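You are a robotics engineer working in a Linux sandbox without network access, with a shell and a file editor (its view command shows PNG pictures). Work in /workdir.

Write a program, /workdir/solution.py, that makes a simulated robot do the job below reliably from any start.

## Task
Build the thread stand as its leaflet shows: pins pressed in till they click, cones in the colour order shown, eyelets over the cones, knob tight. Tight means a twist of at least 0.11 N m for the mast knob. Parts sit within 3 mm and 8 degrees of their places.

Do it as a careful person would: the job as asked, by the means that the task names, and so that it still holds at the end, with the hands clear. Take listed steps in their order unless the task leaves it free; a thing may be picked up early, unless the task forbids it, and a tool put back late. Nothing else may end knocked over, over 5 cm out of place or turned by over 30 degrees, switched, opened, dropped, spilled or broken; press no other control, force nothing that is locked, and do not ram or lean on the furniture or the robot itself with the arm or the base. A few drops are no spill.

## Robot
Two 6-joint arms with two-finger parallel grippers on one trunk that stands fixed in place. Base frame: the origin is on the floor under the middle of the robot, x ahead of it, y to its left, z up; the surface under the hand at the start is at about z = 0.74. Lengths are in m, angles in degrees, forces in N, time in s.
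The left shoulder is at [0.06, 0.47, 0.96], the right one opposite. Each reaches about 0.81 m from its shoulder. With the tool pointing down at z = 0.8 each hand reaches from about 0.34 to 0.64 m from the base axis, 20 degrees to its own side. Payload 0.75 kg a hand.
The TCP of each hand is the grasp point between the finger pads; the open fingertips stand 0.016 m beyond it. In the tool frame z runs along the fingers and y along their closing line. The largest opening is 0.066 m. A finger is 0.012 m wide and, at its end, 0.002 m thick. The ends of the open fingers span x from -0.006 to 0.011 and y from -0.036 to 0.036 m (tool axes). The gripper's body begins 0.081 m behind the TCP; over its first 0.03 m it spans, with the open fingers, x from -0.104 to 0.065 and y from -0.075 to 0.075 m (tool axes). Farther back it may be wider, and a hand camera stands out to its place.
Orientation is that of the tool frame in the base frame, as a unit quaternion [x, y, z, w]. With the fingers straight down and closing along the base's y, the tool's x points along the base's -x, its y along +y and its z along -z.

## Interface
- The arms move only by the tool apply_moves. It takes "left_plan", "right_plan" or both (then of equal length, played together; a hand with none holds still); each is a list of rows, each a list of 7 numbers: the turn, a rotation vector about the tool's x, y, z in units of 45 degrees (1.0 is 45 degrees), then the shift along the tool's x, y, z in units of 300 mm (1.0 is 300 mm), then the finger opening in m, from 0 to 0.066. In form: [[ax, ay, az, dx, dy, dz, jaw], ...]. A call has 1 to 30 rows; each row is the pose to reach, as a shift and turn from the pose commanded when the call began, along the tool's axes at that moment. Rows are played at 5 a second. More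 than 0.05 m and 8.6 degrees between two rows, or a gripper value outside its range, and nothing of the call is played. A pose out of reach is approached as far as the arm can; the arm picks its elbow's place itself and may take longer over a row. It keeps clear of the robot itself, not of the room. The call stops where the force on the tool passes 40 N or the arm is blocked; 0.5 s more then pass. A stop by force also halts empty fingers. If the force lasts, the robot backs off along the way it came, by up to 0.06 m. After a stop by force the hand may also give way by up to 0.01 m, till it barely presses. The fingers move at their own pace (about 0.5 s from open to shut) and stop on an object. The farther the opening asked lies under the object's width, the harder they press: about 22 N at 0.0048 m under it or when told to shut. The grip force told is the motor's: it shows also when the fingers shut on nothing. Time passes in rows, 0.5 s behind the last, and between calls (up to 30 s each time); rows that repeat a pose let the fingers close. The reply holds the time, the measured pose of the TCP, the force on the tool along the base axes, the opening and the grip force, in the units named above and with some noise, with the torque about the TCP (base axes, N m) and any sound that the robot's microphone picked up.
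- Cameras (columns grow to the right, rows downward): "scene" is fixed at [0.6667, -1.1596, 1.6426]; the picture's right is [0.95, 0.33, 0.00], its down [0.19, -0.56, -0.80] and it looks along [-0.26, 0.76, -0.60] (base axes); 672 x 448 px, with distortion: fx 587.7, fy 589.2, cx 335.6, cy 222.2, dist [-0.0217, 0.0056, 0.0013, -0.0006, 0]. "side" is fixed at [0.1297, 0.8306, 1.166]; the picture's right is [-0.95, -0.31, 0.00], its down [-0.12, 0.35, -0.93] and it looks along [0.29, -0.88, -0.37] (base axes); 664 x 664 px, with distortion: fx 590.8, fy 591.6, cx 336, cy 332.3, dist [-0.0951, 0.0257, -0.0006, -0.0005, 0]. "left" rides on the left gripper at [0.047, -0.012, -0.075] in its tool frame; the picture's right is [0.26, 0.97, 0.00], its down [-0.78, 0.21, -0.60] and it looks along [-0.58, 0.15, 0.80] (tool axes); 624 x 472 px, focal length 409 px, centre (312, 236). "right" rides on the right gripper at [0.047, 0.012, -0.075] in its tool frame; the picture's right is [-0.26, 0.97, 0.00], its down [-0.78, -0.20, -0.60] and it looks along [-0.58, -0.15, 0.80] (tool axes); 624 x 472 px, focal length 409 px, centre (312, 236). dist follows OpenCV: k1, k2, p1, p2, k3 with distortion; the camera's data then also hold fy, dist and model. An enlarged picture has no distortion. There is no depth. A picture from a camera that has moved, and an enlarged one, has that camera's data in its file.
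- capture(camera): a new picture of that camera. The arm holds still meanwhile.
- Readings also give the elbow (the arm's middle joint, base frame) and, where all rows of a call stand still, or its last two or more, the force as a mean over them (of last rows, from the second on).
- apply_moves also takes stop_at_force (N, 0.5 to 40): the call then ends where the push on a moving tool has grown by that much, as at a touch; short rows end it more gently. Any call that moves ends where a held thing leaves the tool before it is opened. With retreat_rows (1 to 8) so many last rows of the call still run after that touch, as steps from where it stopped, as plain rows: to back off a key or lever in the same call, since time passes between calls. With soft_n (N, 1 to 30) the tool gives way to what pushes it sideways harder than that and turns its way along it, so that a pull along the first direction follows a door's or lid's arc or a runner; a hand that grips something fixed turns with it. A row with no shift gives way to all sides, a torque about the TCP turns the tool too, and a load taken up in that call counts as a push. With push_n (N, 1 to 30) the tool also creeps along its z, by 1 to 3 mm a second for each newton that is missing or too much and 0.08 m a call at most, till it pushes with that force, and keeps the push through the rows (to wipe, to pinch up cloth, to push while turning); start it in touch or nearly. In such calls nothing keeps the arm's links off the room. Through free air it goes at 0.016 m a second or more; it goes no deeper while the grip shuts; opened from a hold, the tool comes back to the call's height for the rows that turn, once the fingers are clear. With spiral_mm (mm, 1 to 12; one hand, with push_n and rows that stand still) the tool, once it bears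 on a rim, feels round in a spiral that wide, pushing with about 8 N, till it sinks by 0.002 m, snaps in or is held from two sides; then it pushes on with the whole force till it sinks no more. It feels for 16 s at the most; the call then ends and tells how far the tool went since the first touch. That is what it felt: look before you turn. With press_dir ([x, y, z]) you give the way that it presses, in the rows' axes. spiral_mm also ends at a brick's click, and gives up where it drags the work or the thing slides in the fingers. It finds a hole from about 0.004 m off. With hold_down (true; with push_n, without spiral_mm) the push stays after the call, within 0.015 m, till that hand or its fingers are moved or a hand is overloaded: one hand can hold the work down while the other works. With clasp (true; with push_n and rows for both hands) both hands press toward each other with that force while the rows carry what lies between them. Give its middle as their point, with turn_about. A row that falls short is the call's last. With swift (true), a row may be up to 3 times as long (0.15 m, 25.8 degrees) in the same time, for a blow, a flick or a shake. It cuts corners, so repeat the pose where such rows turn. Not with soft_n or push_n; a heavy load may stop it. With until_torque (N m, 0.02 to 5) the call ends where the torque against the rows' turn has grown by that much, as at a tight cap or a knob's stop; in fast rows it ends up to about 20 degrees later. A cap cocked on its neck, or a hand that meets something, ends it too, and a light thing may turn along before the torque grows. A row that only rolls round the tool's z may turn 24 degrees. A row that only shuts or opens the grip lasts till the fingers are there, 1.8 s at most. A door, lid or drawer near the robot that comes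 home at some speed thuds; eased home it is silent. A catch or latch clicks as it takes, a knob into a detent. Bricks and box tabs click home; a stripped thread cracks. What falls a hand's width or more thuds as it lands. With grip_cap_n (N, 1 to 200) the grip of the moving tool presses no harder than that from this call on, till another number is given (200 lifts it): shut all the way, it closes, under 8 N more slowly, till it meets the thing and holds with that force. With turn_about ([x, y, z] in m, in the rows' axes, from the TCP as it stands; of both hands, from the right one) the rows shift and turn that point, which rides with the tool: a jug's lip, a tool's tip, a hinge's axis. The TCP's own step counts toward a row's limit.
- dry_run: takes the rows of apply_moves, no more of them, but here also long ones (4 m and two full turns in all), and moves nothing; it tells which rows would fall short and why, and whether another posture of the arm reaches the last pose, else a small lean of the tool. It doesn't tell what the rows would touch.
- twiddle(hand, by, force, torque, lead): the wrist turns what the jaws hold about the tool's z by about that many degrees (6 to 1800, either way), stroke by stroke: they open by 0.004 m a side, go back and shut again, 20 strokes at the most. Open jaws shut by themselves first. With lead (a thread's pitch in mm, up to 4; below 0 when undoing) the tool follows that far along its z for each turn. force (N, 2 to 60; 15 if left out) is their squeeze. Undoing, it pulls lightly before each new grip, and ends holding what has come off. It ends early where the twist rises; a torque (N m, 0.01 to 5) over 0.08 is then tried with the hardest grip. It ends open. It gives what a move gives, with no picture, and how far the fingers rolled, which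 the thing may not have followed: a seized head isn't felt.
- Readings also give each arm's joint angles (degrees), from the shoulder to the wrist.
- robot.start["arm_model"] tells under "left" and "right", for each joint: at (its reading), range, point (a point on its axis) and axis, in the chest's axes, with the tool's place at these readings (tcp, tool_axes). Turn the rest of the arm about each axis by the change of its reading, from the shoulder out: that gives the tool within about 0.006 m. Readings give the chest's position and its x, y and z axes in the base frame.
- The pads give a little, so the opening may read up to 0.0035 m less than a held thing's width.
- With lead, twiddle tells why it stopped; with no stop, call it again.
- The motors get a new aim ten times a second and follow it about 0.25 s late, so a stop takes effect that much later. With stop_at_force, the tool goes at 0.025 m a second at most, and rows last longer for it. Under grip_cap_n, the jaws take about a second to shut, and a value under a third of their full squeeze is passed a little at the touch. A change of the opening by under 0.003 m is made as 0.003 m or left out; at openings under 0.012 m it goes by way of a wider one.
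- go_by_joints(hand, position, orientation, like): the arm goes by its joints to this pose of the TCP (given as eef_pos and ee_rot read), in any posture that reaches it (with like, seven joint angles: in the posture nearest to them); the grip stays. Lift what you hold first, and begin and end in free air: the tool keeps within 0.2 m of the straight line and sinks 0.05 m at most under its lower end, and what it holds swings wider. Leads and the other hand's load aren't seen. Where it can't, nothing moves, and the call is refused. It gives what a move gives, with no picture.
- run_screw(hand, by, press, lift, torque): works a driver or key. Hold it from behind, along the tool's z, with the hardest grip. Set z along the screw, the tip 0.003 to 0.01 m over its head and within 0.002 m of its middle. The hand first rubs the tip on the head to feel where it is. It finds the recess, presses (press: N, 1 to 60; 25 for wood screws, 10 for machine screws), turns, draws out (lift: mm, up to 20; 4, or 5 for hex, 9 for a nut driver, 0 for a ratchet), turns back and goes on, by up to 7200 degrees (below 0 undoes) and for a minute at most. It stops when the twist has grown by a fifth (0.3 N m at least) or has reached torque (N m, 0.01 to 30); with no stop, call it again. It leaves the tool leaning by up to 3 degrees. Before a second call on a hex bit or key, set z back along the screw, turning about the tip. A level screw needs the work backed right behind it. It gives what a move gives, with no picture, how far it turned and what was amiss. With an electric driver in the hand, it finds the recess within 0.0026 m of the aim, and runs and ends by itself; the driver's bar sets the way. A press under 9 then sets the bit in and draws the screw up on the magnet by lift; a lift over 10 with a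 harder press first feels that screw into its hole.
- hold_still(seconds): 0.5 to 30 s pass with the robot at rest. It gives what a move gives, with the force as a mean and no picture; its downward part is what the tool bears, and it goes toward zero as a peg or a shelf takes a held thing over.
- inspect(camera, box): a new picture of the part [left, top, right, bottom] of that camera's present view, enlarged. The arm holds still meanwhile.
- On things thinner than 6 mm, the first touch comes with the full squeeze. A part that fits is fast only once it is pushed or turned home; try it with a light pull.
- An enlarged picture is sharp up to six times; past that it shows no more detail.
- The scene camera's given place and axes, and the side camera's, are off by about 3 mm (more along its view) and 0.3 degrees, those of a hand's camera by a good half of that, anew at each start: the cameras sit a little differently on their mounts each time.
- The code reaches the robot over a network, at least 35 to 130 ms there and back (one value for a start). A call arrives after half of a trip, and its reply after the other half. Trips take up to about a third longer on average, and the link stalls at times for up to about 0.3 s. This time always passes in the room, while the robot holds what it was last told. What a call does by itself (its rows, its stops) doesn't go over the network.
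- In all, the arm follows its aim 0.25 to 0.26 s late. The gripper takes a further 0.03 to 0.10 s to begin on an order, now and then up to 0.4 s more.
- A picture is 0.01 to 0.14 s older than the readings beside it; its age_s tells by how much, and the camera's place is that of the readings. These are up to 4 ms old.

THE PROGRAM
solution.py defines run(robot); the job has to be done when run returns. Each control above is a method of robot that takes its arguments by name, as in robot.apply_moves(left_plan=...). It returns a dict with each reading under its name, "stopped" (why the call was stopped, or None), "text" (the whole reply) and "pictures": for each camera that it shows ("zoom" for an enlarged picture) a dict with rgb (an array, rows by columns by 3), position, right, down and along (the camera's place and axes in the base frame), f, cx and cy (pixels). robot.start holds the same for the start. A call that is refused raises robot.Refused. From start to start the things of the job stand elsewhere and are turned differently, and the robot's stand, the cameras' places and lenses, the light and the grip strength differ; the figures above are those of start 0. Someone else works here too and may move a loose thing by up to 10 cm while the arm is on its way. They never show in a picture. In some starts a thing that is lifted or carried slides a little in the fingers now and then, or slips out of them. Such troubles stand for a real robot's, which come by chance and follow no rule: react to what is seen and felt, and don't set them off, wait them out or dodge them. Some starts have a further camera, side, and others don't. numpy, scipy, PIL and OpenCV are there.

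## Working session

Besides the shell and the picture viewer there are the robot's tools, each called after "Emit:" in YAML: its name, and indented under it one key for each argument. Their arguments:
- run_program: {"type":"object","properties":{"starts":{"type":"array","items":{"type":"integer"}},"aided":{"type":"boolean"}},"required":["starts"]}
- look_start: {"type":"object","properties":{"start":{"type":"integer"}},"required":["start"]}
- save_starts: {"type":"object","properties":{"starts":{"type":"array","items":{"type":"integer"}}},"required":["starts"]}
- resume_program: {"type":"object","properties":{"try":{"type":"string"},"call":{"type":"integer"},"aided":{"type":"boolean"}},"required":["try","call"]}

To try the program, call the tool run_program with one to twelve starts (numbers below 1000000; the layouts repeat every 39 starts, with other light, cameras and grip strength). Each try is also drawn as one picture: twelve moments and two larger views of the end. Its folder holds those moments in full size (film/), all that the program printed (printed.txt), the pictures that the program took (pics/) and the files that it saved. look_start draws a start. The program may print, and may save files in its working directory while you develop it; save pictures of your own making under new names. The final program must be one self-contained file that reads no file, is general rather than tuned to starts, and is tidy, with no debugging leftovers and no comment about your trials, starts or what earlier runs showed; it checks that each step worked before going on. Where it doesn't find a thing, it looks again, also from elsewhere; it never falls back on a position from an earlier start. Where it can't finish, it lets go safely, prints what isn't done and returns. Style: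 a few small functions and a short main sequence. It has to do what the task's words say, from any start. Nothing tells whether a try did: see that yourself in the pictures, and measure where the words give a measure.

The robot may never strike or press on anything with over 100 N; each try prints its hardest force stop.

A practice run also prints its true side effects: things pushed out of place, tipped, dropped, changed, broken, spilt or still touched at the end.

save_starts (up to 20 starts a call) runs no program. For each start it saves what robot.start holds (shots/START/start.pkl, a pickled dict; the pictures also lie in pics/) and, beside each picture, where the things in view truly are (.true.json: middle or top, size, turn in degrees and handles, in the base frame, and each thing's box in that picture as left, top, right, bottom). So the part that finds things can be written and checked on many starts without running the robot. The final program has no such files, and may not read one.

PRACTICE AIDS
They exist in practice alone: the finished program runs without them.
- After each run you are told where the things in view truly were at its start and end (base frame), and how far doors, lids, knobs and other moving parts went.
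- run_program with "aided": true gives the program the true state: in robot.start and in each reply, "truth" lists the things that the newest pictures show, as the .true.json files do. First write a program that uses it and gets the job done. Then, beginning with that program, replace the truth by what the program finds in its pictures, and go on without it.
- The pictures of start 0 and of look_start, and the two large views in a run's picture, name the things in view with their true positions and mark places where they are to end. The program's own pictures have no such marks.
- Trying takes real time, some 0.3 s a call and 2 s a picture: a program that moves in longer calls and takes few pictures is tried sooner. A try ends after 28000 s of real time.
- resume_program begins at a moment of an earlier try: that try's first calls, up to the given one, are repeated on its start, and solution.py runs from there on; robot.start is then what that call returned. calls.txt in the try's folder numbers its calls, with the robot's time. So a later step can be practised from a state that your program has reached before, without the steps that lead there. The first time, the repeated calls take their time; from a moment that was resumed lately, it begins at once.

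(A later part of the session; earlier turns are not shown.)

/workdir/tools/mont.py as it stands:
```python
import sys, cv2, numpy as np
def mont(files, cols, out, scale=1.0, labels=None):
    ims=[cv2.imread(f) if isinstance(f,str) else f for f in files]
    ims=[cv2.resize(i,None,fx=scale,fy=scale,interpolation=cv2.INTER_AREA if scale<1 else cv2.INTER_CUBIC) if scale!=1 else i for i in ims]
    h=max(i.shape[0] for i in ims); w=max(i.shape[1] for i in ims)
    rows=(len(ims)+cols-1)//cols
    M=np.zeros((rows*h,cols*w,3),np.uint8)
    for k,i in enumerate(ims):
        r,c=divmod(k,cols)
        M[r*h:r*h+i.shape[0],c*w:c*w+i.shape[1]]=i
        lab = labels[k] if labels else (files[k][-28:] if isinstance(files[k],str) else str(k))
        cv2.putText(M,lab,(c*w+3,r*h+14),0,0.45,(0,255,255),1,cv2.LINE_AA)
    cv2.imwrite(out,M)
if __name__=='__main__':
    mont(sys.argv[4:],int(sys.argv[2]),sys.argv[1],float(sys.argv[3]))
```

View /workdir/view/a.png

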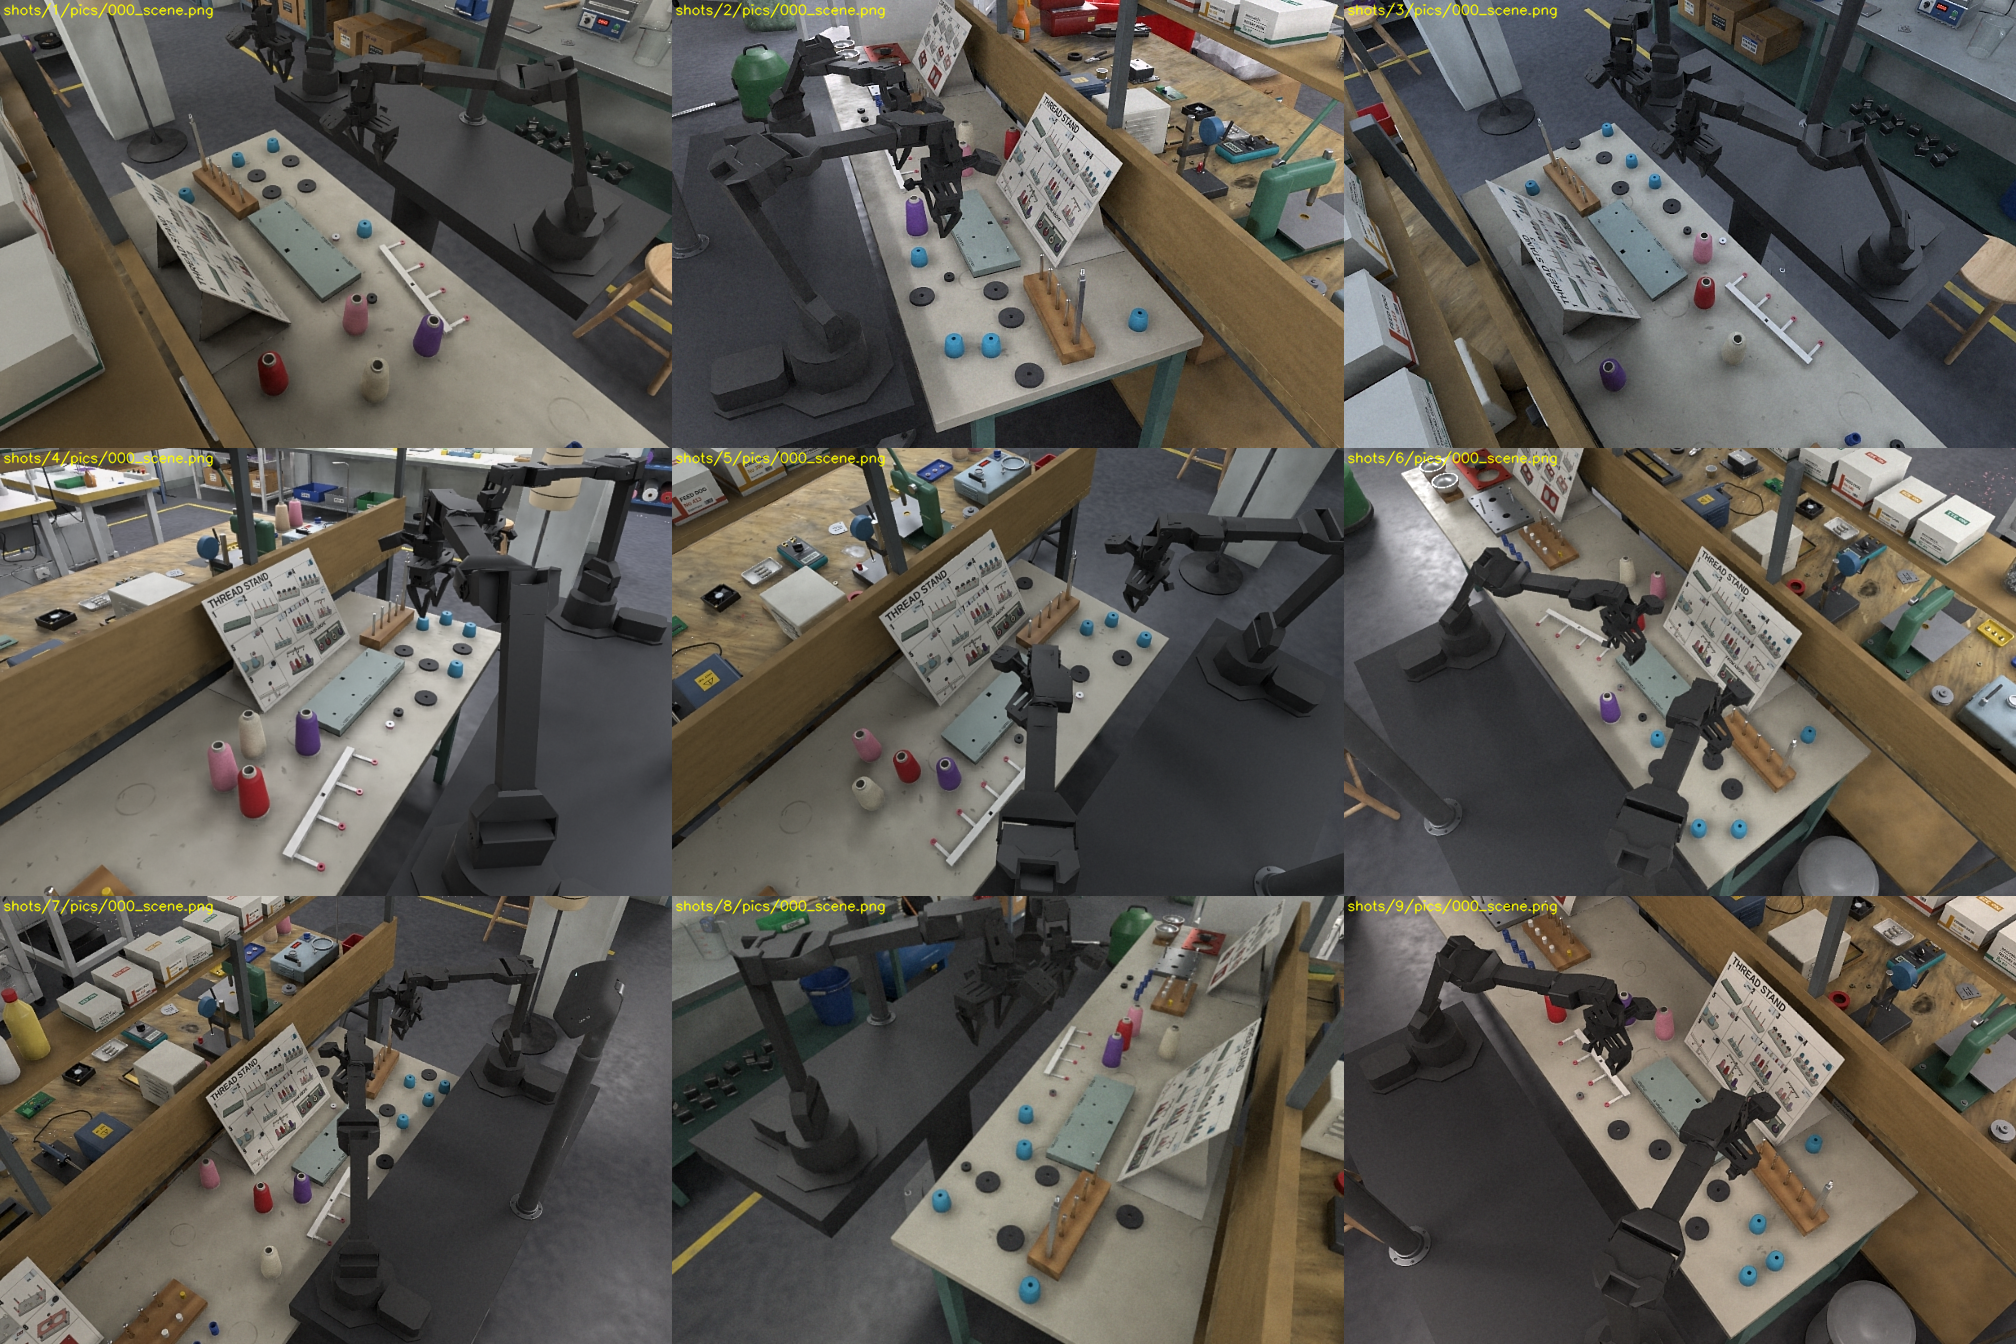

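```bash
cd /workdir; cat > tools/truth.py <<'E'
import json, glob, pickle
def things(s):
    out={}
    for f in sorted(glob.glob(f'/workdir/shots/{s}/pics/*.true.json')):
        for t in json.load(open(f))['things']:
            out[(t['name'],tuple(t['centre']))]=t
    return list(out.values())
def start(s): return pickle.load(open(f'/workdir/shots/{s}/start.pkl','rb'))
E
python3 - <<'E'
import sys; sys.path.insert(0,'tools')
from truth import *
import collections
names=collections.defaultdict(list)
for s in range(40):
    for t in things(s): names[t['name']].append((s,t))
for n,l in names.items():
    import numpy as np
    C=np.array([t['centre'] for s,t in l])
    print(n,len(l),C.min(0),C.max(0),set(tuple(t['size']) for s,t in l), set(k for s,t in l for k in t))
for s in range(40):
    print(s,[(t['name'],t['centre'][:2],t['yaw']) for t in things(s) if t['name'] in('mast','guide bar','spool pin','wound bobbin') or 'knob' in t['name'] or 'base' in t['name']])
E
cat > solution.py <<'E'
import pickle
def run(robot):
    r=robot.inspect(camera='scene', box=[195,85,375,265])
    print(r['text'])
    for b in ([200,90,300,190],[270,90,370,190],[220,160,320,260],[270,140,370,240],[300,190,420,300],[350,100,450,210],[270,290,390,440],[200,250,330,380],[370,190,480,290]):
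        r=robot.inspect(camera='scene', box=b)
    print({k:(v if k!='rgb' else v.shape) for k,v in r['pictures']['zoom'].items()})
E
```

```text
felt pad 160 [ 0.214 -0.548  0.744] [0.768 0.128 0.744] {(0.058, 0.055, 0.008)} {'tilt', 'box', 'name', 'foot_top_z', 'yaw', 'size', 'centre'}
cone holder 160 [ 0.199 -0.556  0.759] [0.781 0.121 0.759] {(0.042, 0.04, 0.037)} {'tilt', 'box', 'name', 'foot_top_z', 'yaw', 'size', 'centre'}
overlock cone 160 [ 0.283 -0.021  0.795] [0.773 0.625 0.795] {(0.057, 0.057, 0.11)} {'tilt', 'box', 'name', 'foot_top_z', 'yaw', 'size', 'centre'}
mast 40 [ 0.478 -0.528  0.856] [ 0.645 -0.29   0.856] {(0.012, 0.012, 0.224)} {'tilt', 'box', 'name', 'foot_top_z', 'yaw', 'size', 'centre'}
guide bar 40 [0.227 0.176 0.746] [0.421 0.482 0.746] {(0.28, 0.076, 0.012)} {'tilt', 'box', 'name', 'foot_top_z', 'yaw', 'size', 'centre'}
wound bobbin 40 [ 0.265 -0.24   0.745] [0.628 0.318 0.745] {(0.021, 0.021, 0.009)} {'tilt', 'box', 'name', 'foot_top_z', 'yaw', 'size', 'centre'}
spool pin 40 [ 0.449 -0.328  0.795] [ 0.637 -0.09   0.795] {(0.008, 0.008, 0.103)} {'tilt', 'box', 'name', 'foot_top_z', 'yaw', 'size', 'centre'}
0 [('mast', [0.485, -0.49], -90.0), ('guide bar', [0.227, 0.245], -91.0), ('wound bobbin', [0.265, -0.055], -123.0), ('spool pin', [0.485, -0.29], -90.0)]
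1 [('mast', [0.573, -0.378], -85.0), ('guide bar', [0.345, 0.308], -101.0), ('wound bobbin', [0.418, 0.066], -112.0), ('spool pin', [0.554, -0.179], -85.0)]
2 [('mast', [0.52, -0.528], -94.0), ('guide bar', [0.358, 0.339], 90.0), ('wound bobbin', [0.554, -0.047], -160.0), ('spool pin', [0.532, -0.328], -94.0)]
3 [('mast', [0.551, -0.43], -88.0), ('guide bar', [0.342, 0.377], -86.0), ('wound bobbin', [0.295, 0.124], 124.0), ('spool pin', [0.545, -0.23], -88.0)]
4 [('mast', [0.584, -0.34], -90.0), ('guide bar', [0.357, 0.411], -81.0), ('wound bobbin', [0.371, 0.159], 111.0), ('spool pin', [0.585, -0.14], -90.0)]
5 [('mast', [0.585, -0.44], -90.0), ('guide bar', [0.369, 0.223], 90.0), ('wound bobbin', [0.361, -0.181], -22.0), ('spool pin', [0.585, -0.24], -90.0)]
6 [('mast', [0.535, -0.39], -90.0), ('guide bar', [0.35, 0.378], -71.0), ('wound bobbin', [0.358, 0.113], -63.0), ('spool pin', [0.535, -0.19], -90.0)]
7 [('mast', [0.478, -0.421], -82.0), ('guide bar', [0.268, 0.234], -83.0), ('wound bobbin', [0.512, -0.098], 39.0), ('spool pin', [0.449, -0.223], -82.0)]
8 [('mast', [0.568, -0.427], -94.0), ('guide bar', [0.333, 0.242], 96.0), ('wound bobbin', [0.368, 0.036], -116.0), ('spool pin', [0.582, -0.227], -94.0)]
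9 [('mast', [0.574, -0.437], -92.0), ('guide bar', [0.383, 0.254], -90.0), ('wound bobbin', [0.306, 0.189], -68.0), ('spool pin', [0.582, -0.237], -92.0)]
10 [('mast', [0.585, -0.44], -90.0), ('guide bar', [0.337, 0.253], -99.0), ('wound bobbin', [0.303, -0.24], -156.0), ('spool pin', [0.585, -0.24], -90.0)]
11 [('mast', [0.577, -0.373], -90.0), ('guide bar', [0.343, 0.343], -88.0), ('wound bobbin', [0.607, 0.119], -33.0), ('spool pin', [0.579, -0.173], -90.0)]
12 [('mast', [0.589, -0.407], -87.0), ('guide bar', [0.368, 0.33], -95.0), ('wound bobbin', [0.616, -0.039], 104.0), ('spool pin', [0.579, -0.207], -87.0)]
13 [('mast', [0.585, -0.44], -90.0), ('guide bar', [0.331, 0.293], -94.0), ('wound bobbin', [0.304, -0.21], 149.0), ('spool pin', [0.585, -0.24], -90.0)]
14 [('mast', [0.535, -0.29], -90.0), ('guide bar', [0.304, 0.328], -94.0), ('wound bobbin', [0.328, 0.056], 171.0), ('spool pin', [0.535, -0.09], -90.0)]
15 [('mast', [0.533, -0.387], -87.0), ('guide bar', [0.404, 0.482], -162.0), ('wound bobbin', [0.305, 0.247], 9.0), ('spool pin', [0.523, -0.187], -87.0)]
16 [('mast', [0.535, -0.49], -90.0), ('guide bar', [0.295, 0.192], -81.0), ('wound bobbin', [0.548, -0.086], -163.0), ('spool pin', [0.535, -0.29], -90.0)]
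17 [('mast', [0.535, -0.34], -90.0), ('guide bar', [0.285, 0.284], -82.0), ('wound bobbin', [0.352, -0.062], 0.0), ('spool pin', [0.535, -0.14], -90.0)]
18 [('mast', [0.585, -0.44], -90.0), ('guide bar', [0.359, 0.176], -89.0), ('wound bobbin', [0.418, -0.041], 29.0), ('spool pin', [0.585, -0.24], -90.0)]
19 [('mast', [0.535, -0.39], -90.0), ('guide bar', [0.321, 0.431], -68.0), ('wound bobbin', [0.555, -0.059], 21.0), ('spool pin', [0.535, -0.19], -90.0)]
20 [('mast', [0.586, -0.467], -85.0), ('guide bar', [0.334, 0.28], -95.0), ('wound bobbin', [0.316, -0.033], -100.0), ('spool pin', [0.568, -0.268], -85.0)]
21 [('mast', [0.536, -0.378], -88.0), ('guide bar', [0.28, 0.303], -93.0), ('wound bobbin', [0.333, 0.045], 93.0), ('spool pin', [0.53, -0.178], -88.0)]
22 [('mast', [0.586, -0.434], -90.0), ('guide bar', [0.356, 0.247], -91.0), ('wound bobbin', [0.294, 0.028], 48.0), ('spool pin', [0.586, -0.234], -90.0)]
23 [('mast', [0.545, -0.378], -91.0), ('guide bar', [0.356, 0.349], 89.0), ('wound bobbin', [0.628, 0.04], -83.0), ('spool pin', [0.547, -0.178], -91.0)]
24 [('mast', [0.525, -0.445], -91.0), ('guide bar', [0.319, 0.222], -98.0), ('wound bobbin', [0.566, -0.045], 80.0), ('spool pin', [0.529, -0.245], -91.0)]
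25 [('mast', [0.522, -0.392], -90.0), ('guide bar', [0.296, 0.336], -89.0), ('wound bobbin', [0.285, -0.1], -140.0), ('spool pin', [0.522, -0.192], -90.0)]
26 [('mast', [0.535, -0.34], -90.0), ('guide bar', [0.343, 0.425], 85.0), ('wound bobbin', [0.342, 0.005], 111.0), ('spool pin', [0.535, -0.14], -90.0)]
27 [('mast', [0.645, -0.474], -74.0), ('guide bar', [0.332, 0.286], -87.0), ('wound bobbin', [0.365, 0.084], 128.0), ('spool pin', [0.59, -0.282], -74.0)]
28 [('mast', [0.632, -0.379], -91.0), ('guide bar', [0.401, 0.379], -90.0), ('wound bobbin', [0.448, -0.057], -42.0), ('spool pin', [0.637, -0.179], -91.0)]
29 [('mast', [0.6, -0.418], -91.0), ('guide bar', [0.421, 0.419], -66.0), ('wound bobbin', [0.376, -0.052], 176.0), ('spool pin', [0.602, -0.218], -91.0)]
30 [('mast', [0.535, -0.39], -90.0), ('guide bar', [0.323, 0.325], 92.0), ('wound bobbin', [0.306, 0.143], -141.0), ('spool pin', [0.535, -0.19], -90.0)]
31 [('mast', [0.531, -0.38], -93.0), ('guide bar', [0.288, 0.263], -84.0), ('wound bobbin', [0.335, 0.051], 47.0), ('spool pin', [0.543, -0.18], -93.0)]
32 [('mast', [0.599, -0.481], -89.0), ('guide bar', [0.345, 0.266], 93.0), ('wound bobbin', [0.315, 0.06], 150.0), ('spool pin', [0.595, -0.282], -89.0)]
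33 [('mast', [0.585, -0.39], -90.0), ('guide bar', [0.379, 0.32], -85.0), ('wound bobbin', [0.349, 0.008], 0.0), ('spool pin', [0.585, -0.19], -90.0)]
34 [('mast', [0.54, -0.316], -89.0), ('guide bar', [0.326, 0.457], -93.0), ('wound bobbin', [0.316, 0.061], -62.0), ('spool pin', [0.537, -0.116], -89.0)]
35 [('mast', [0.571, -0.354], -93.0), ('guide bar', [0.351, 0.335], -88.0), ('wound bobbin', [0.298, 0.054], -71.0), ('spool pin', [0.583, -0.155], -93.0)]
36 [('mast', [0.537, -0.4], -89.0), ('guide bar', [0.28, 0.292], -88.0), ('wound bobbin', [0.271, 0.114], 71.0), ('spool pin', [0.534, -0.2], -89.0)]
37 [('mast', [0.585, -0.34], -90.0), ('guide bar', [0.34, 0.4], -88.0), ('wound bobbin', [0.348, 0.043], 66.0), ('spool pin', [0.585, -0.14], -90.0)]
38 [('mast', [0.579, -0.324], -93.0), ('guide bar', [0.376, 0.355], -89.0), ('wound bobbin', [0.517, 0.318], 47.0), ('spool pin', [0.591, -0.124], -93.0)]
39 [('mast', [0.485, -0.49], -90.0), ('guide bar', [0.227, 0.245], -91.0), ('wound bobbin', [0.265, -0.055], -123.0), ('spool pin', [0.485, -0.29], -90.0)]
```

Emit:
run_program:
  starts: [4]
  aided: true

```text
start 4: the program ran to its end; ended at 1 s after 10 calls; force stops 0; side effects: none; picture: runs/003_start4/film.png
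truly, at the start (base frame, m): felt pad middle [0.394, -0.128, 0.744], turned -2.0 degrees; cone holder middle [0.357, -0.364, 0.759], turned 176.0 degrees; overlock cone middle [0.57, 0.494, 0.795], turned 160.0 degrees; felt pad middle [0.486, -0.156, 0.744], turned -103.0 degrees; cone holder middle [0.499, -0.321, 0.759], turned -17.0 degrees; overlock cone middle [0.479, 0.507, 0.795], turned 115.0 degrees; felt pad middle [0.341, 0.017, 0.744], turned 157.0 degrees; cone holder middle [0.448, -0.397, 0.759], turned -106.0 degrees; overlock cone middle [0.584, 0.396, 0.795], turned -32.0 degrees; felt pad middle [0.343, -0.264, 0.744], turned -21.0 degrees; cone holder middle [0.318, -0.132, 0.759], turned 64.0 degrees; overlock cone middle [0.488, 0.326, 0.795], turned 96.0 degrees; mast middle [0.584, -0.34, 0.856], turned -90.0 degrees; guide bar middle [0.357, 0.411, 0.746], turned -81.0 degrees; wound bobbin middle [0.371, 0.159, 0.745], turned 111.0 degrees; spool pin middle [0.585, -0.14, 0.795], turned -90.0 degrees
truly, at the end (base frame, m): felt pad middle [0.394, -0.128, 0.744], turned -2.0 degrees; cone holder middle [0.357, -0.364, 0.759], turned 176.0 degrees; overlock cone middle [0.57, 0.494, 0.795], turned 160.0 degrees; felt pad middle [0.486, -0.156, 0.744], turned -103.0 degrees; cone holder middle [0.499, -0.321, 0.759], turned -17.0 degrees; overlock cone middle [0.479, 0.507, 0.795], turned 115.0 degrees; felt pad middle [0.341, 0.017, 0.744], turned 157.0 degrees; cone holder middle [0.448, -0.397, 0.759], turned -106.0 degrees; overlock cone middle [0.584, 0.396, 0.795], turned -32.0 degrees; felt pad middle [0.343, -0.264, 0.744], turned -21.0 degrees; cone holder middle [0.318, -0.132, 0.759], turned 64.0 degrees; overlock cone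 middle [0.488, 0.326, 0.795], turned 96.0 degrees; mast middle [0.584, -0.34, 0.856], turned -90.0 degrees; guide bar middle [0.357, 0.411, 0.746], turned -81.0 degrees; wound bobbin middle [0.371, 0.159, 0.745], turned 111.0 degrees; spool pin middle [0.585, -0.14, 0.795], turned -90.0 degrees
2.49 times; it has an f, cx and cy of its own
{'position': array([0.0746, 0.8436, 1.4224]), 'right': array([-0.8332, -0.5529,  0.    ]), 'down': array([-0.3195,  0.4815, -0.8161]), 'along': array([ 0.4513, -0.68  , -0.5778]), 'f': 1875.2, 'cx': -65.6, 'cy': 144.5, 'age_s': 0.028, 'rgb': (448, 672, 3)}
```

```bash
cd /workdir; ls runs/003_start4 runs/003_start4/*/; cat runs/003_start4/printed.txt runs/003_start4/calls.txt; python3 tools/mont.py view/a.png 3 1 runs/003_start4/pics/*zoom.png
```

```text
runs/003_start4:
calls.txt
film
film.png
pics
printed.txt
solution.py

runs/003_start4/film/:
00_0s.png
01_0s.png
02_0s.png
03_0s.png
04_0s.png
05_0s.png
06_1s.png
07_1s.png
08_1s.png
09_1s.png
10_1s.png
11_1s.png

runs/003_start4/pics/:
000_left.json
000_left.png
000_right.json
000_right.png
000_scene.json
000_scene.png
000_side.json
000_side.png
001_zoom.json
001_zoom.png
002_zoom.json
002_zoom.png
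003_zoom.json
003_zoom.png
004_zoom.json
004_zoom.png
005_zoom.json
005_zoom.png
006_zoom.json
006_zoom.png
007_zoom.json
007_zoom.png
008_zoom.json
008_zoom.png
009_zoom.json
009_zoom.png
010_zoom.json
010_zoom.png
2.49 times; it has an f, cx and cy of its own
{'position': array([0.0746, 0.8436, 1.4224]), 'right': array([-0.8332, -0.5529,  0.    ]), 'down': array([-0.3195,  0.4815, -0.8161]), 'along': array([ 0.4513, -0.68  , -0.5778]), 'f': 1875.2, 'cx': -65.6, 'cy': 144.5, 'age_s': 0.028, 'rgb': (448, 672, 3)}
1 0.1 s inspect
2 0.2 s inspect
3 0.4 s inspect
4 0.5 s inspect
5 0.6 s inspect
6 0.7 s inspect
7 0.8 s inspect
8 1.0 s inspect
9 1.1 s inspect
10 1.2 s inspect
```

View /workdir/view/a.png

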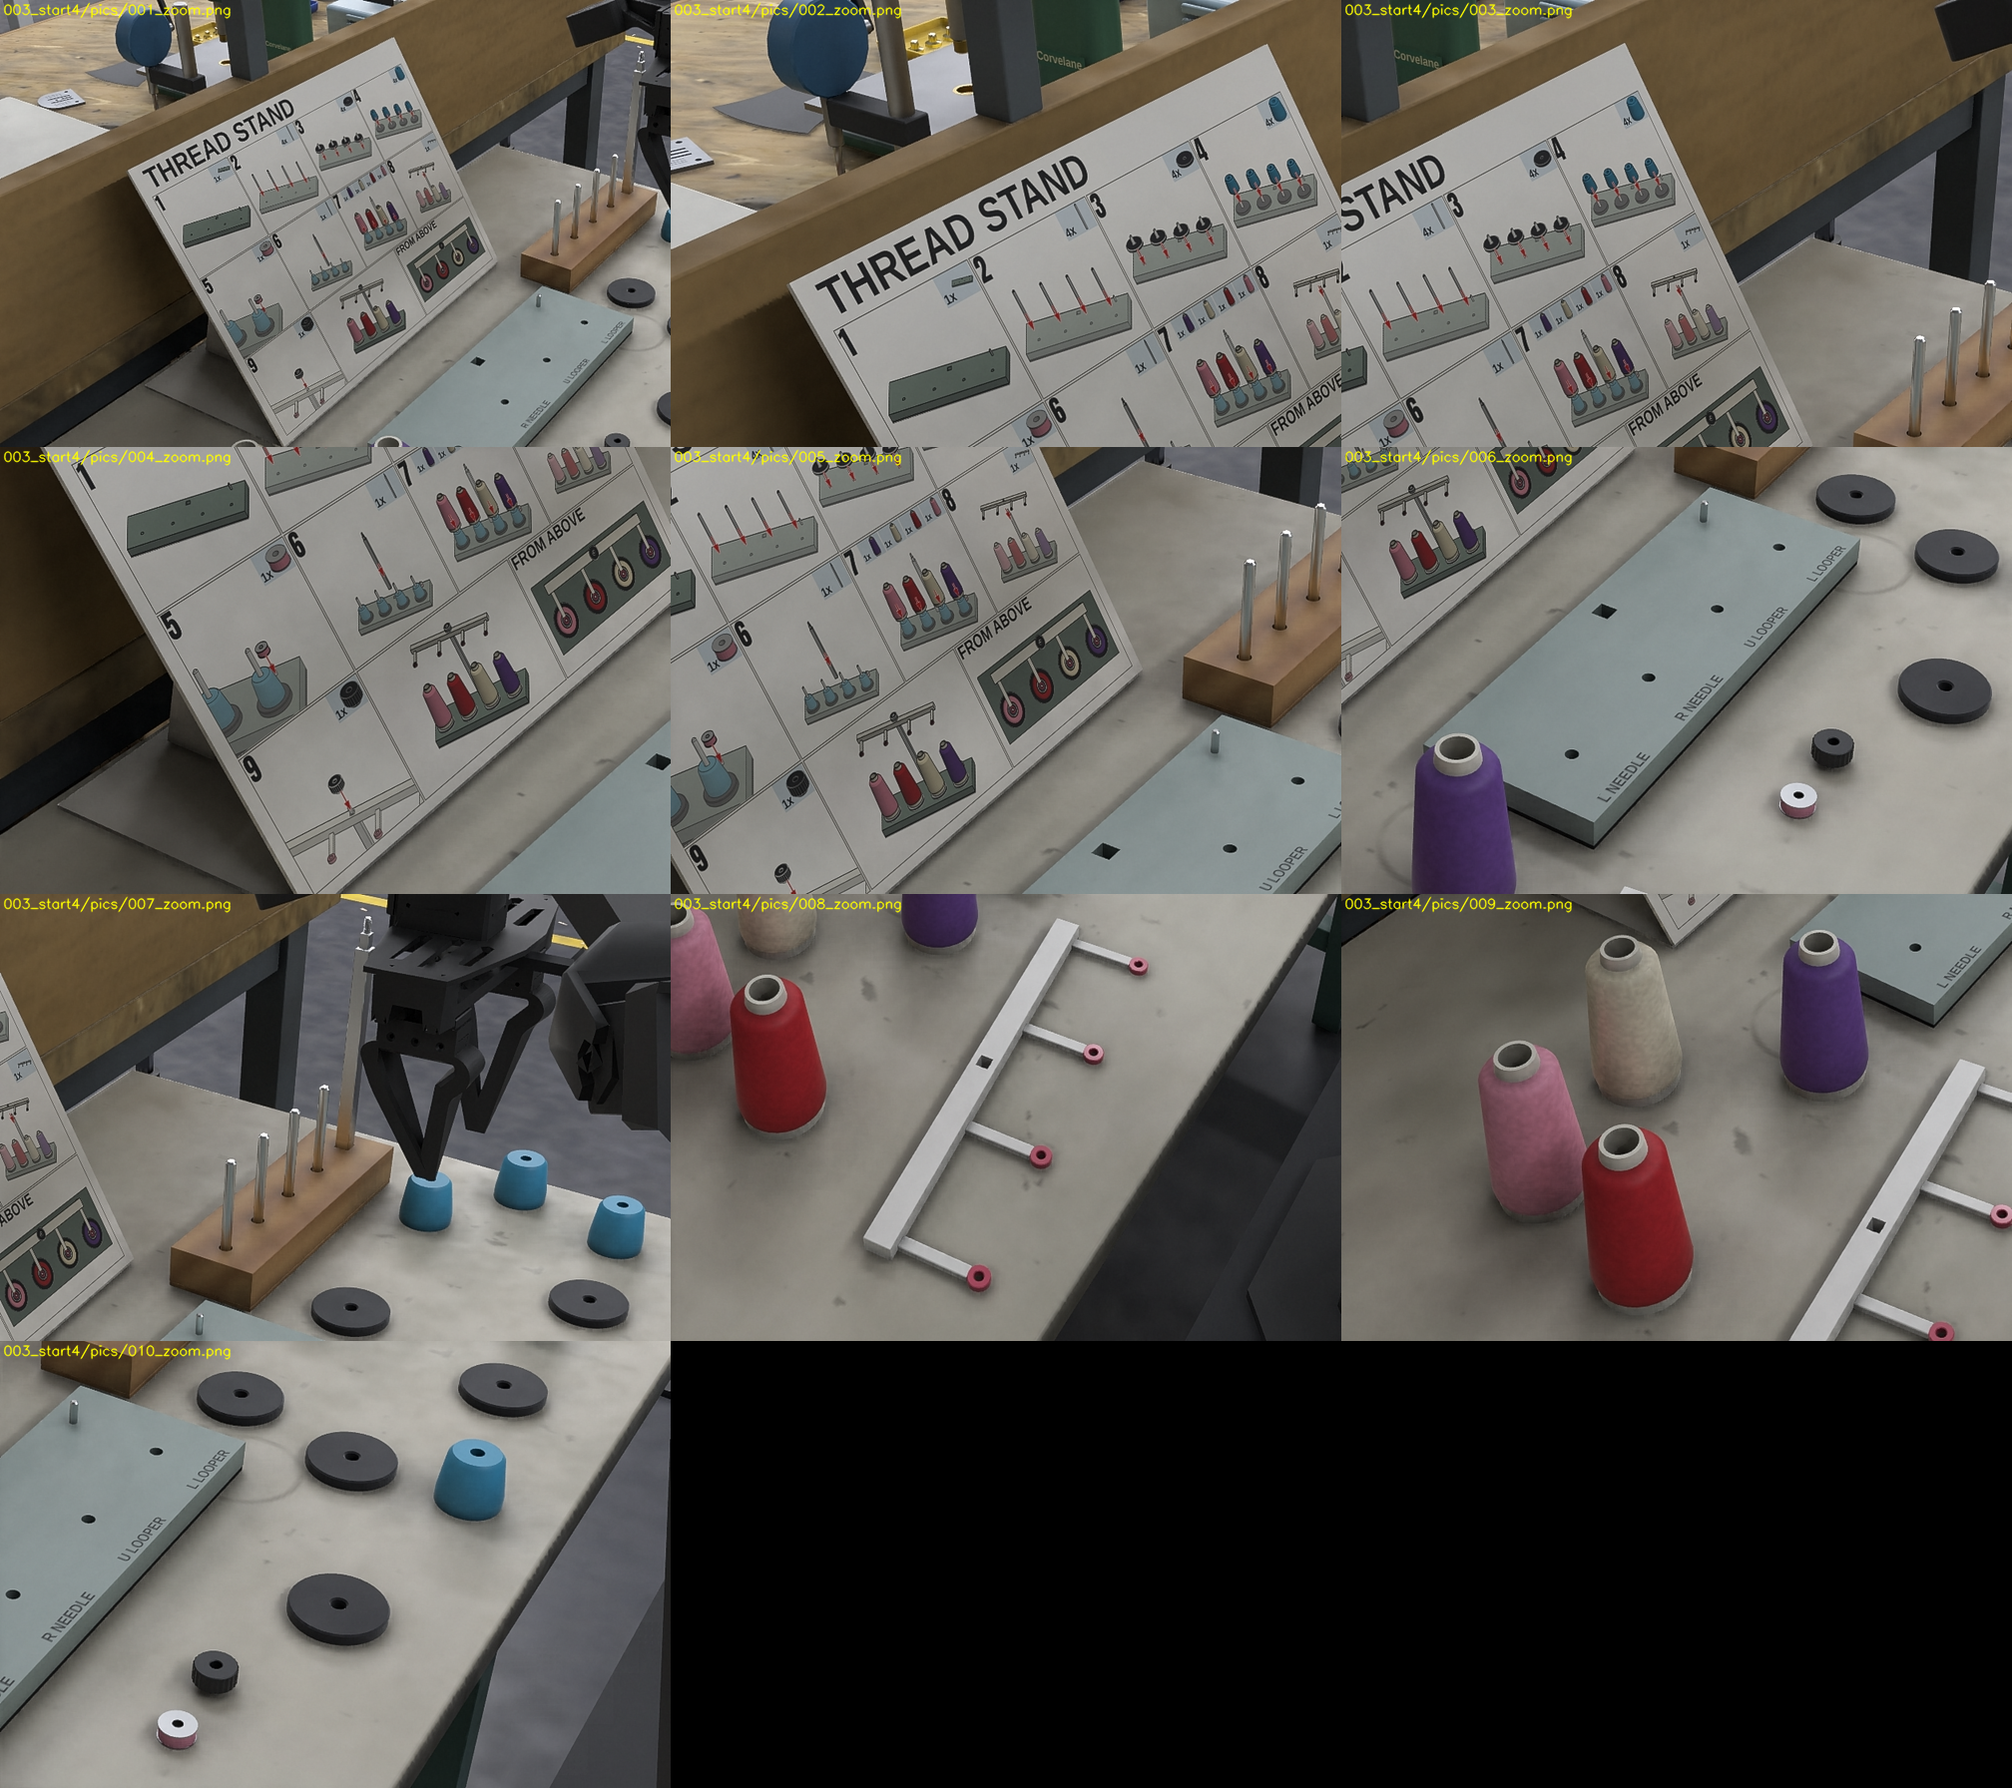

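```bash
cd /workdir; cat > tools/cam.py <<'E'
import numpy as np, json, cv2
class Cam:
    def __init__(s,d):
        if isinstance(d,str):
            s.img=cv2.imread(d+'.png'); d=json.load(open(d+'.json'))
        s.p=np.array(d['position'],float); s.R=np.array([d['right'],d['down'],d['along']],float).T
        u,_,v=np.linalg.svd(s.R); s.R=u@v
        s.f=d['f']; s.fy=d.get('fy',d['f']); s.cx=d['cx']; s.cy=d['cy']; s.dist=np.array(d.get('dist',[0]*5),float)
        s.K=np.array([[s.f,0,s.cx],[0,s.fy,s.cy],[0,0,1]])
    def proj(s,P):
        Q=(np.atleast_2d(P)-s.p)@s.R
        return cv2.projectPoints(Q.astype(float),np.zeros(3),np.zeros(3),s.K,s.dist)[0][:,0]
    def ray(s,uv):
        n=cv2.undistortPoints(np.array(uv,float).reshape(-1,1,2),s.K,s.dist)[:,0]
        return np.c_[n,np.ones(len(n))]@s.R.T
    def onz(s,uv,z):
        r=s.ray(uv); return s.p+r*((z-s.p[2])/r[:,2])[:,None]
    def height(s,uv,xy):
        r=s.ray(uv)[0]; t=np.dot(np.array(xy[:2])-s.p[:2],r[:2])/np.dot(r[:2],r[:2]); return s.p[2]+t*r[2]
E
python3 - <<'E'
import sys; sys.path.insert(0,'tools')
from cam import *; from truth import *
np.set_printoptions(precision=4,suppress=True)
c=Cam('runs/003_start4/pics/006_zoom')
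o=np.array([1344,448])
b=c.onz([np.array([1598,850])-o],0.74)[0]; print('corner bottom',b)
h=c.height([np.array([1597,826])-o],b); print('top',h)
for n,uv in dict(c1=(1597,826),c2=(1863,539),c3=(1713,490),c4=(1426,747),h1=(1575,755),h2=(1652,678),h3=(1720,610),h4=(1782,548),sq=(1607,612),peg=(1707,522)).items():
    print(n,c.onz([np.array(uv)-o],h)[0])
# hand camera errors
for s in range(12):
    for cam in ('left','right'):
        c=Cam(f'shots/{s}/pics/000_{cam}')
        for t in json.load(open(f'shots/{s}/pics/000_{cam}.true.json'))['things']:
            bx=t['box']
            if t['name'] in('felt pad','cone holder','wound bobbin') and bx[0]>2 and bx[1]>2 and bx[2]<620 and bx[3]<468:
                uv=np.array([(bx[0]+bx[2])/2,(bx[1]+bx[3])/2])
                print(s,cam,t['name'],uv,(c.proj(t['centre'])[0]-uv).round(1),((c.onz([uv],t['centre'][2])[0]-t['centre'])*1000).round(1))
E
```

```text
corner bottom [0.4528 0.2555 0.74  ]
top 0.758499222982206
c1 [0.4534 0.2559 0.7585]
c2 [ 0.4559 -0.087   0.7585]
c3 [ 0.5748 -0.0846  0.7585]
c4 [0.5742 0.2555 0.7585]
h1 [0.4969 0.2128 0.7585]
h2 [0.4971 0.1261 0.7585]
h3 [0.4974 0.0406 0.7585]
h4 [ 0.4976 -0.0459  0.7585]
sq [0.558  0.0835 0.7585]
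peg [ 0.5572 -0.0456  0.7585]Traceback (most recent call last):
  File "<stdin>", line 15, in <module>
KeyError: 'box'
```

```bash
cd /workdir; cat shots/0/pics/000_right.true.json; echo; python3 - <<'E'
import sys; sys.path.insert(0,'tools')
from cam import *; from truth import *
np.set_printoptions(precision=4,suppress=True)
for s in range(16):
    for cam in ('left','right'):
        c=Cam(f'shots/{s}/pics/000_{cam}')
        for t in json.load(open(f'shots/{s}/pics/000_{cam}.true.json'))['things']:
            if 'box' not in t: continue
            bx=t['box']
            if t['name'] in('felt pad','cone holder','wound bobbin') and bx[0]>2 and bx[1]>2 and bx[2]<620 and bx[3]<468:
                uv=np.array([(bx[0]+bx[2])/2,(bx[1]+bx[3])/2])
                print(s,cam,t['name'],uv,(c.proj(t['centre'])[0]-uv).round(1),((c.onz([uv],t['centre'][2])[0]-t['centre'])*1000).round(1))
E
python3 tools/mont.py view/a.png 4 0.75 shots/{1,2,3,4,5,6}/pics/000_{left,right}.png
```

```text
{"time_s": 0.0, "things": [{"name": "felt pad", "centre": [0.307, -0.322, 0.744], "size": [0.058, 0.055, 0.008], "yaw": 17.0, "tilt": 0, "foot_top_z": [0.74, 0.748]}, {"name": "cone holder", "centre": [0.382, -0.517, 0.759], "size": [0.042, 0.04, 0.037], "yaw": -79.0, "tilt": 0, "foot_top_z": [0.74, 0.777], "box": [266, 13, 311, 68]}, {"name": "overlock cone", "centre": [0.473, 0.192, 0.795], "size": [0.057, 0.057, 0.11], "yaw": 179.0, "tilt": 0, "foot_top_z": [0.74, 0.85]}, {"name": "felt pad", "centre": [0.616, -0.39, 0.744], "size": [0.058, 0.055, 0.008], "yaw": -58.0, "tilt": 0, "foot_top_z": [0.74, 0.748], "box": [423, 189, 473, 232]}, {"name": "cone holder", "centre": [0.39, -0.372, 0.759], "size": [0.042, 0.04, 0.037], "yaw": 148.0, "tilt": 0, "foot_top_z": [0.74, 0.777], "box": [423,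 0, 479, 30]}, {"name": "overlock cone", "centre": [0.349, 0.36, 0.795], "size": [0.057, 0.057, 0.11], "yaw": -179.0, "tilt": 0, "foot_top_z": [0.74, 0.85]}, {"name": "felt pad", "centre": [0.29, -0.522, 0.744], "size": [0.058, 0.055, 0.008], "yaw": 129.0, "tilt": 0, "foot_top_z": [0.74, 0.748]}, {"name": "cone holder", "centre": [0.199, -0.508, 0.759], "size": [0.042, 0.04, 0.037], "yaw": -165.0, "tilt": 0, "foot_top_z": [0.74, 0.777]}, {"name": "overlock cone", "centre": [0.459, 0.321, 0.795], "size": [0.057, 0.057, 0.11], "yaw": 19.0, "tilt": 0, "foot_top_z": [0.74, 0.85]}, {"name": "felt pad", "centre": [0.214, -0.357, 0.744], "size": [0.058, 0.055, 0.008], "yaw": 101.0, "tilt": 0, "foot_top_z": [0.74, 0.748]}, {"name": "cone holder", "centre": [0.299, -0.236, 0.759], "size": [0.042, 0.04, 0.037], "yaw": 6.0, "tilt": 0, "foot_top_z": [0.74, 0.777]}, {"name": "overlock cone", "centre": [0.553, 0.283, 0.795], "size": [0.057, 0.057, 0.11], "yaw": -136.0, "tilt": 0, "foot_top_z": [0.74, 0.85]}, {"name": "mast", "centre": [0.485, -0.49, 0.856], "size": [0.012, 0.012, 0.224], "yaw": -90.0, "tilt": 0, "foot_top_z": [0.744, 0.968], "box": [337, 138, 364, 280]}, {"name": "guide bar", "centre": [0.227, 0.245, 0.746], "size": [0.28, 0.076, 0.012], "yaw": -91.0, "tilt": 0, "foot_top_z": [0.74, 0.752]}, {"name": "wound bobbin", "centre": [0.265, -0.055, 0.745], "size": [0.021, 0.021, 0.009], "yaw": -123.0, "tilt": 0, "foot_top_z": [0.74, 0.749]}, {"name": "spool pin", "centre": [0.485, -0.29, 0.795], "size": [0.008, 0.008, 0.103], "yaw": -90.0, "tilt": 0, "foot_top_z": [0.744, 0.847], "box": [550, 87, 590, 110]}]}
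0 right cone holder [288.5  40.5] [-8.3 15.6] [-10.6  11.2   0. ]
0 right felt pad [448.  210.5] [-9.6 12.4] [-15.   12.6   0. ]
1 left wound bobbin [237.5 108. ] [16.8  2.4] [  1.4 -13.7   0. ]
1 right felt pad [399.5 104.5] [25.3 -5.9] [ -0.3 -23.7   0. ]
1 right cone holder [157.  34.] [ 26.  -19.9] [  8.1 -27.5   0. ]
1 right felt pad [303.  129.5] [ 21.6 -10.3] [  4.8 -23.2   0. ]
1 right cone holder [219.5 172.5] [ 17.4 -14. ] [ 10.2 -22.8   0. ]
1 right cone holder [328.5 298.5] [10.9 -6.4] [  7.5 -15.8  -0. ]
2 left wound bobbin [217.  306.5] [  7.4 -11.1] [18.1 -5.6  0. ]
2 right felt pad [390. 171.] [  9.8 -13.1] [ 10.7 -10.3   0. ]
2 right cone holder [263.5 392.5] [  1.5 -18.4] [ 38.  -14.9   0. ]
2 right felt pad [293. 198.] [  6.9 -15.3] [ 14.2 -10.8   0. ]
2 right cone holder [182.5  57. ] [  7.2 -21. ] [ 11.7 -11.2   0. ]
2 right cone holder [190. 153.] [  5.9 -17. ] [ 12.8 -11.2   0. ]
2 right felt pad [115. 202.] [19.3 -4.7] [  0.1 -20.8   0. ]
3 right cone holder [226.5 290. ] [15.8 12.4] [-25.6 -11.7  -0. ]
3 right felt pad [ 57.  152.5] [16.6 25.9] [-31.    0.9   0. ]
3 right felt pad [322.  81.] [ 2.1 11.5] [-10.7   0.6   0. ]
3 right felt pad [153.  78.] [ 7.6 23.1] [-21.3   3.1   0. ]
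4 left wound bobbin [358.5  71. ] [13.8  1.4] [  1.9 -12.1   0. ]
4 right felt pad [372.5  93.5] [6.2 2.2] [-3.4 -5.2  0. ]
4 right cone holder [113. 105.] [11.7 19.3] [-19.   -1.1   0. ]
4 right felt pad [354.5 183. ] [11.7  3.8] [ -7.5 -11.2   0. ]
4 right cone holder [211. 222.] [12.6 12.4] [-19.   -7.3   0. ]
4 right cone holder [126.5 192. ] [13.9 18.7] [-24.6  -2.8   0. ]
4 right felt pad [213.5  64. ] [ 7.8 13.8] [-12.9  -2.3   0. ]
5 right felt pad [439.   67.5] [-17.   13.9] [-8.  15.2  0. ]
5 right cone holder [459.  166.5] [-7.2 10.4] [-9.5  7.2  0. ]
5 right felt pad [320.  350.5] [-8.9 12.8] [-24.6  19.4   0. ]
5 right cone holder [294.  186.5] [-12.8  13.7] [-11.8  16.8   0. ]
5 right cone holder [151.5  36. ] [-14.2  17.3] [-8.7 17.3  0. ]
5 right cone holder [205.  166.5] [-13.2  14. ] [-10.7  18.6   0. ]
6 left wound bobbin [406.5  64.5] [-8.  -8.5] [4.3 8.5 0. ]
6 right felt pad [399.5 100.5] [-10.7  13.8] [-9.3 10.2  0. ]
6 right cone holder [352.5 336. ] [-17.7   7.9] [-9.  23.7  0. ]
6 right felt pad [286.  120.5] [-9.1  7.4] [-4.4  9.5  0. ]
6 right cone holder [149.   91.5] [-8.8  1.8] [0.5 7.4 0. ]
7 right felt pad [386.  259.5] [ 8.9 13.2] [-24.2  -7.6   0. ]
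8 right felt pad [371.5 153.5] [-16.5 -16.5] [24.1 14.3  0. ]
8 right cone holder [198.5 273.5] [-26.2 -24. ] [46.7 16.1 -0. ]
8 right felt pad [399.5 287.5] [-25.4 -15. ] [37.1 30.4  0. ]
8 right cone holder [148.   56.5] [-22.1 -35.9] [33.2  4.7  0. ]
8 right felt pad [266.   78.5] [-14.7 -25.3] [26.6  6.3  0. ]
8 right cone holder [387.  74.] [ -9.9 -14.7] [15.8  7.1  0. ]
8 right felt pad [226.5 198.5] [-20.8 -24. ] [36.9 11.6  0. ]
9 left felt pad [132.5  69.5] [ -1.9 -36. ] [26.2  1.5  0. ]
9 left wound bobbin [486.  32.] [ 12.6 -25.4] [17.6 -0.7  0. ]
9 right felt pad [393.5  61.5] [-6.9  4.6] [-2.1  6.1  0. ]
9 right cone holder [390.  307.5] [-1.  5.] [-8.1  2.4  0. ]
9 right cone holder [258. 125.] [-6.8  7.2] [-4.7  8.   0. ]
9 right cone holder [153.5 123.5] [-8.   9.1] [-5.8 10.9  0. ]
9 right cone holder [121.  35.] [-9.6  9.4] [-4.1 10.8  0. ]
10 right felt pad [423. 257.] [-20.7  -9.4] [20.8 22.7  0. ]
10 right cone holder [381.5  75.5] [-25.7  -4.4] [ 9.4 21.4  0. ]
10 right cone holder [264. 105.] [-27.   -1.9] [ 8.  23.7  0. ]
10 right felt pad [319.  305.5] [-17.1  -6.1] [16.6 19.3  0. ]
11 left cone holder [296.  94.] [ -5.9 -10.4] [6.  5.7 0. ]
11 left wound bobbin [321. 311.] [-0.3 -7.1] [10.4  3.2  0. ]
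11 right felt pad [421.5  47. ] [ 24.4 -18.6] [ 10.5 -23.6   0. ]
11 right cone holder [394.5 168.5] [ 16.7 -13. ] [ 11.  -19.6   0. ]
11 right felt pad [329.  348.5] [  5.4 -18.9] [ 41.7 -18.4   0. ]
11 right cone holder [143.5  74. ] [ 14.7 -27.5] [ 18.9 -25.5   0. ]
11 right felt pad [356.5 288. ] [  8.6 -16.5] [ 27.4 -17.3   0. ]
11 right cone holder [194. 197.] [  8.2 -23.1] [ 25.4 -21.5   0. ]
11 right felt pad [276.5 156.5] [ 14.  -19.8] [ 18.7 -21.9   0. ]
12 left felt pad [366.  87.] [-3.9 14.8] [-12.6  -0.8   0. ]
12 left wound bobbin [161. 255.] [-8.3  3.5] [-7.   8.5  0. ]
12 right felt pad [354.5 168. ] [-17.    0.7] [ 3.2 15.7  0. ]
12 right cone holder [329. 347.] [-21.1  -0.1] [ 6.4 25.9  0. ]
12 right felt pad [255.  200.5] [-18.7  -2.5] [ 7.2 17.2  0. ]
12 right cone holder [152.5 132. ] [-22.7  -5.6] [ 9.4 16.6  0. ]
12 right cone holder [372.5  61. ] [-13.    3.3] [ 0.1 10.2  0. ]
13 right felt pad [373. 121.] [18.  -8.4] [  3.7 -17.7   0. ]
13 right cone holder [202.  174.5] [18.8  0.9] [ -5.5 -17.8   0. ]
13 right felt pad [350.  285.5] [23.8 -5.6] [  2.1 -30.4   0. ]
13 right cone holder [157.5 106.5] [17.5  3.1] [ -6.5 -14.    0. ]
15 left wound bobbin [509.5 101. ] [ 8.6 -6.4] [ 7.2 -4.7  0. ]
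15 right felt pad [216.  116.5] [ 4.3 -7.1] [ 4.8 -5.9  0. ]
15 right felt pad [450.5 297. ] [-15.9  14.7] [-19.9  19.8   0. ]
15 right cone holder [342.5  81.5] [9.  6.6] [-6.7 -5.8  0. ]
```

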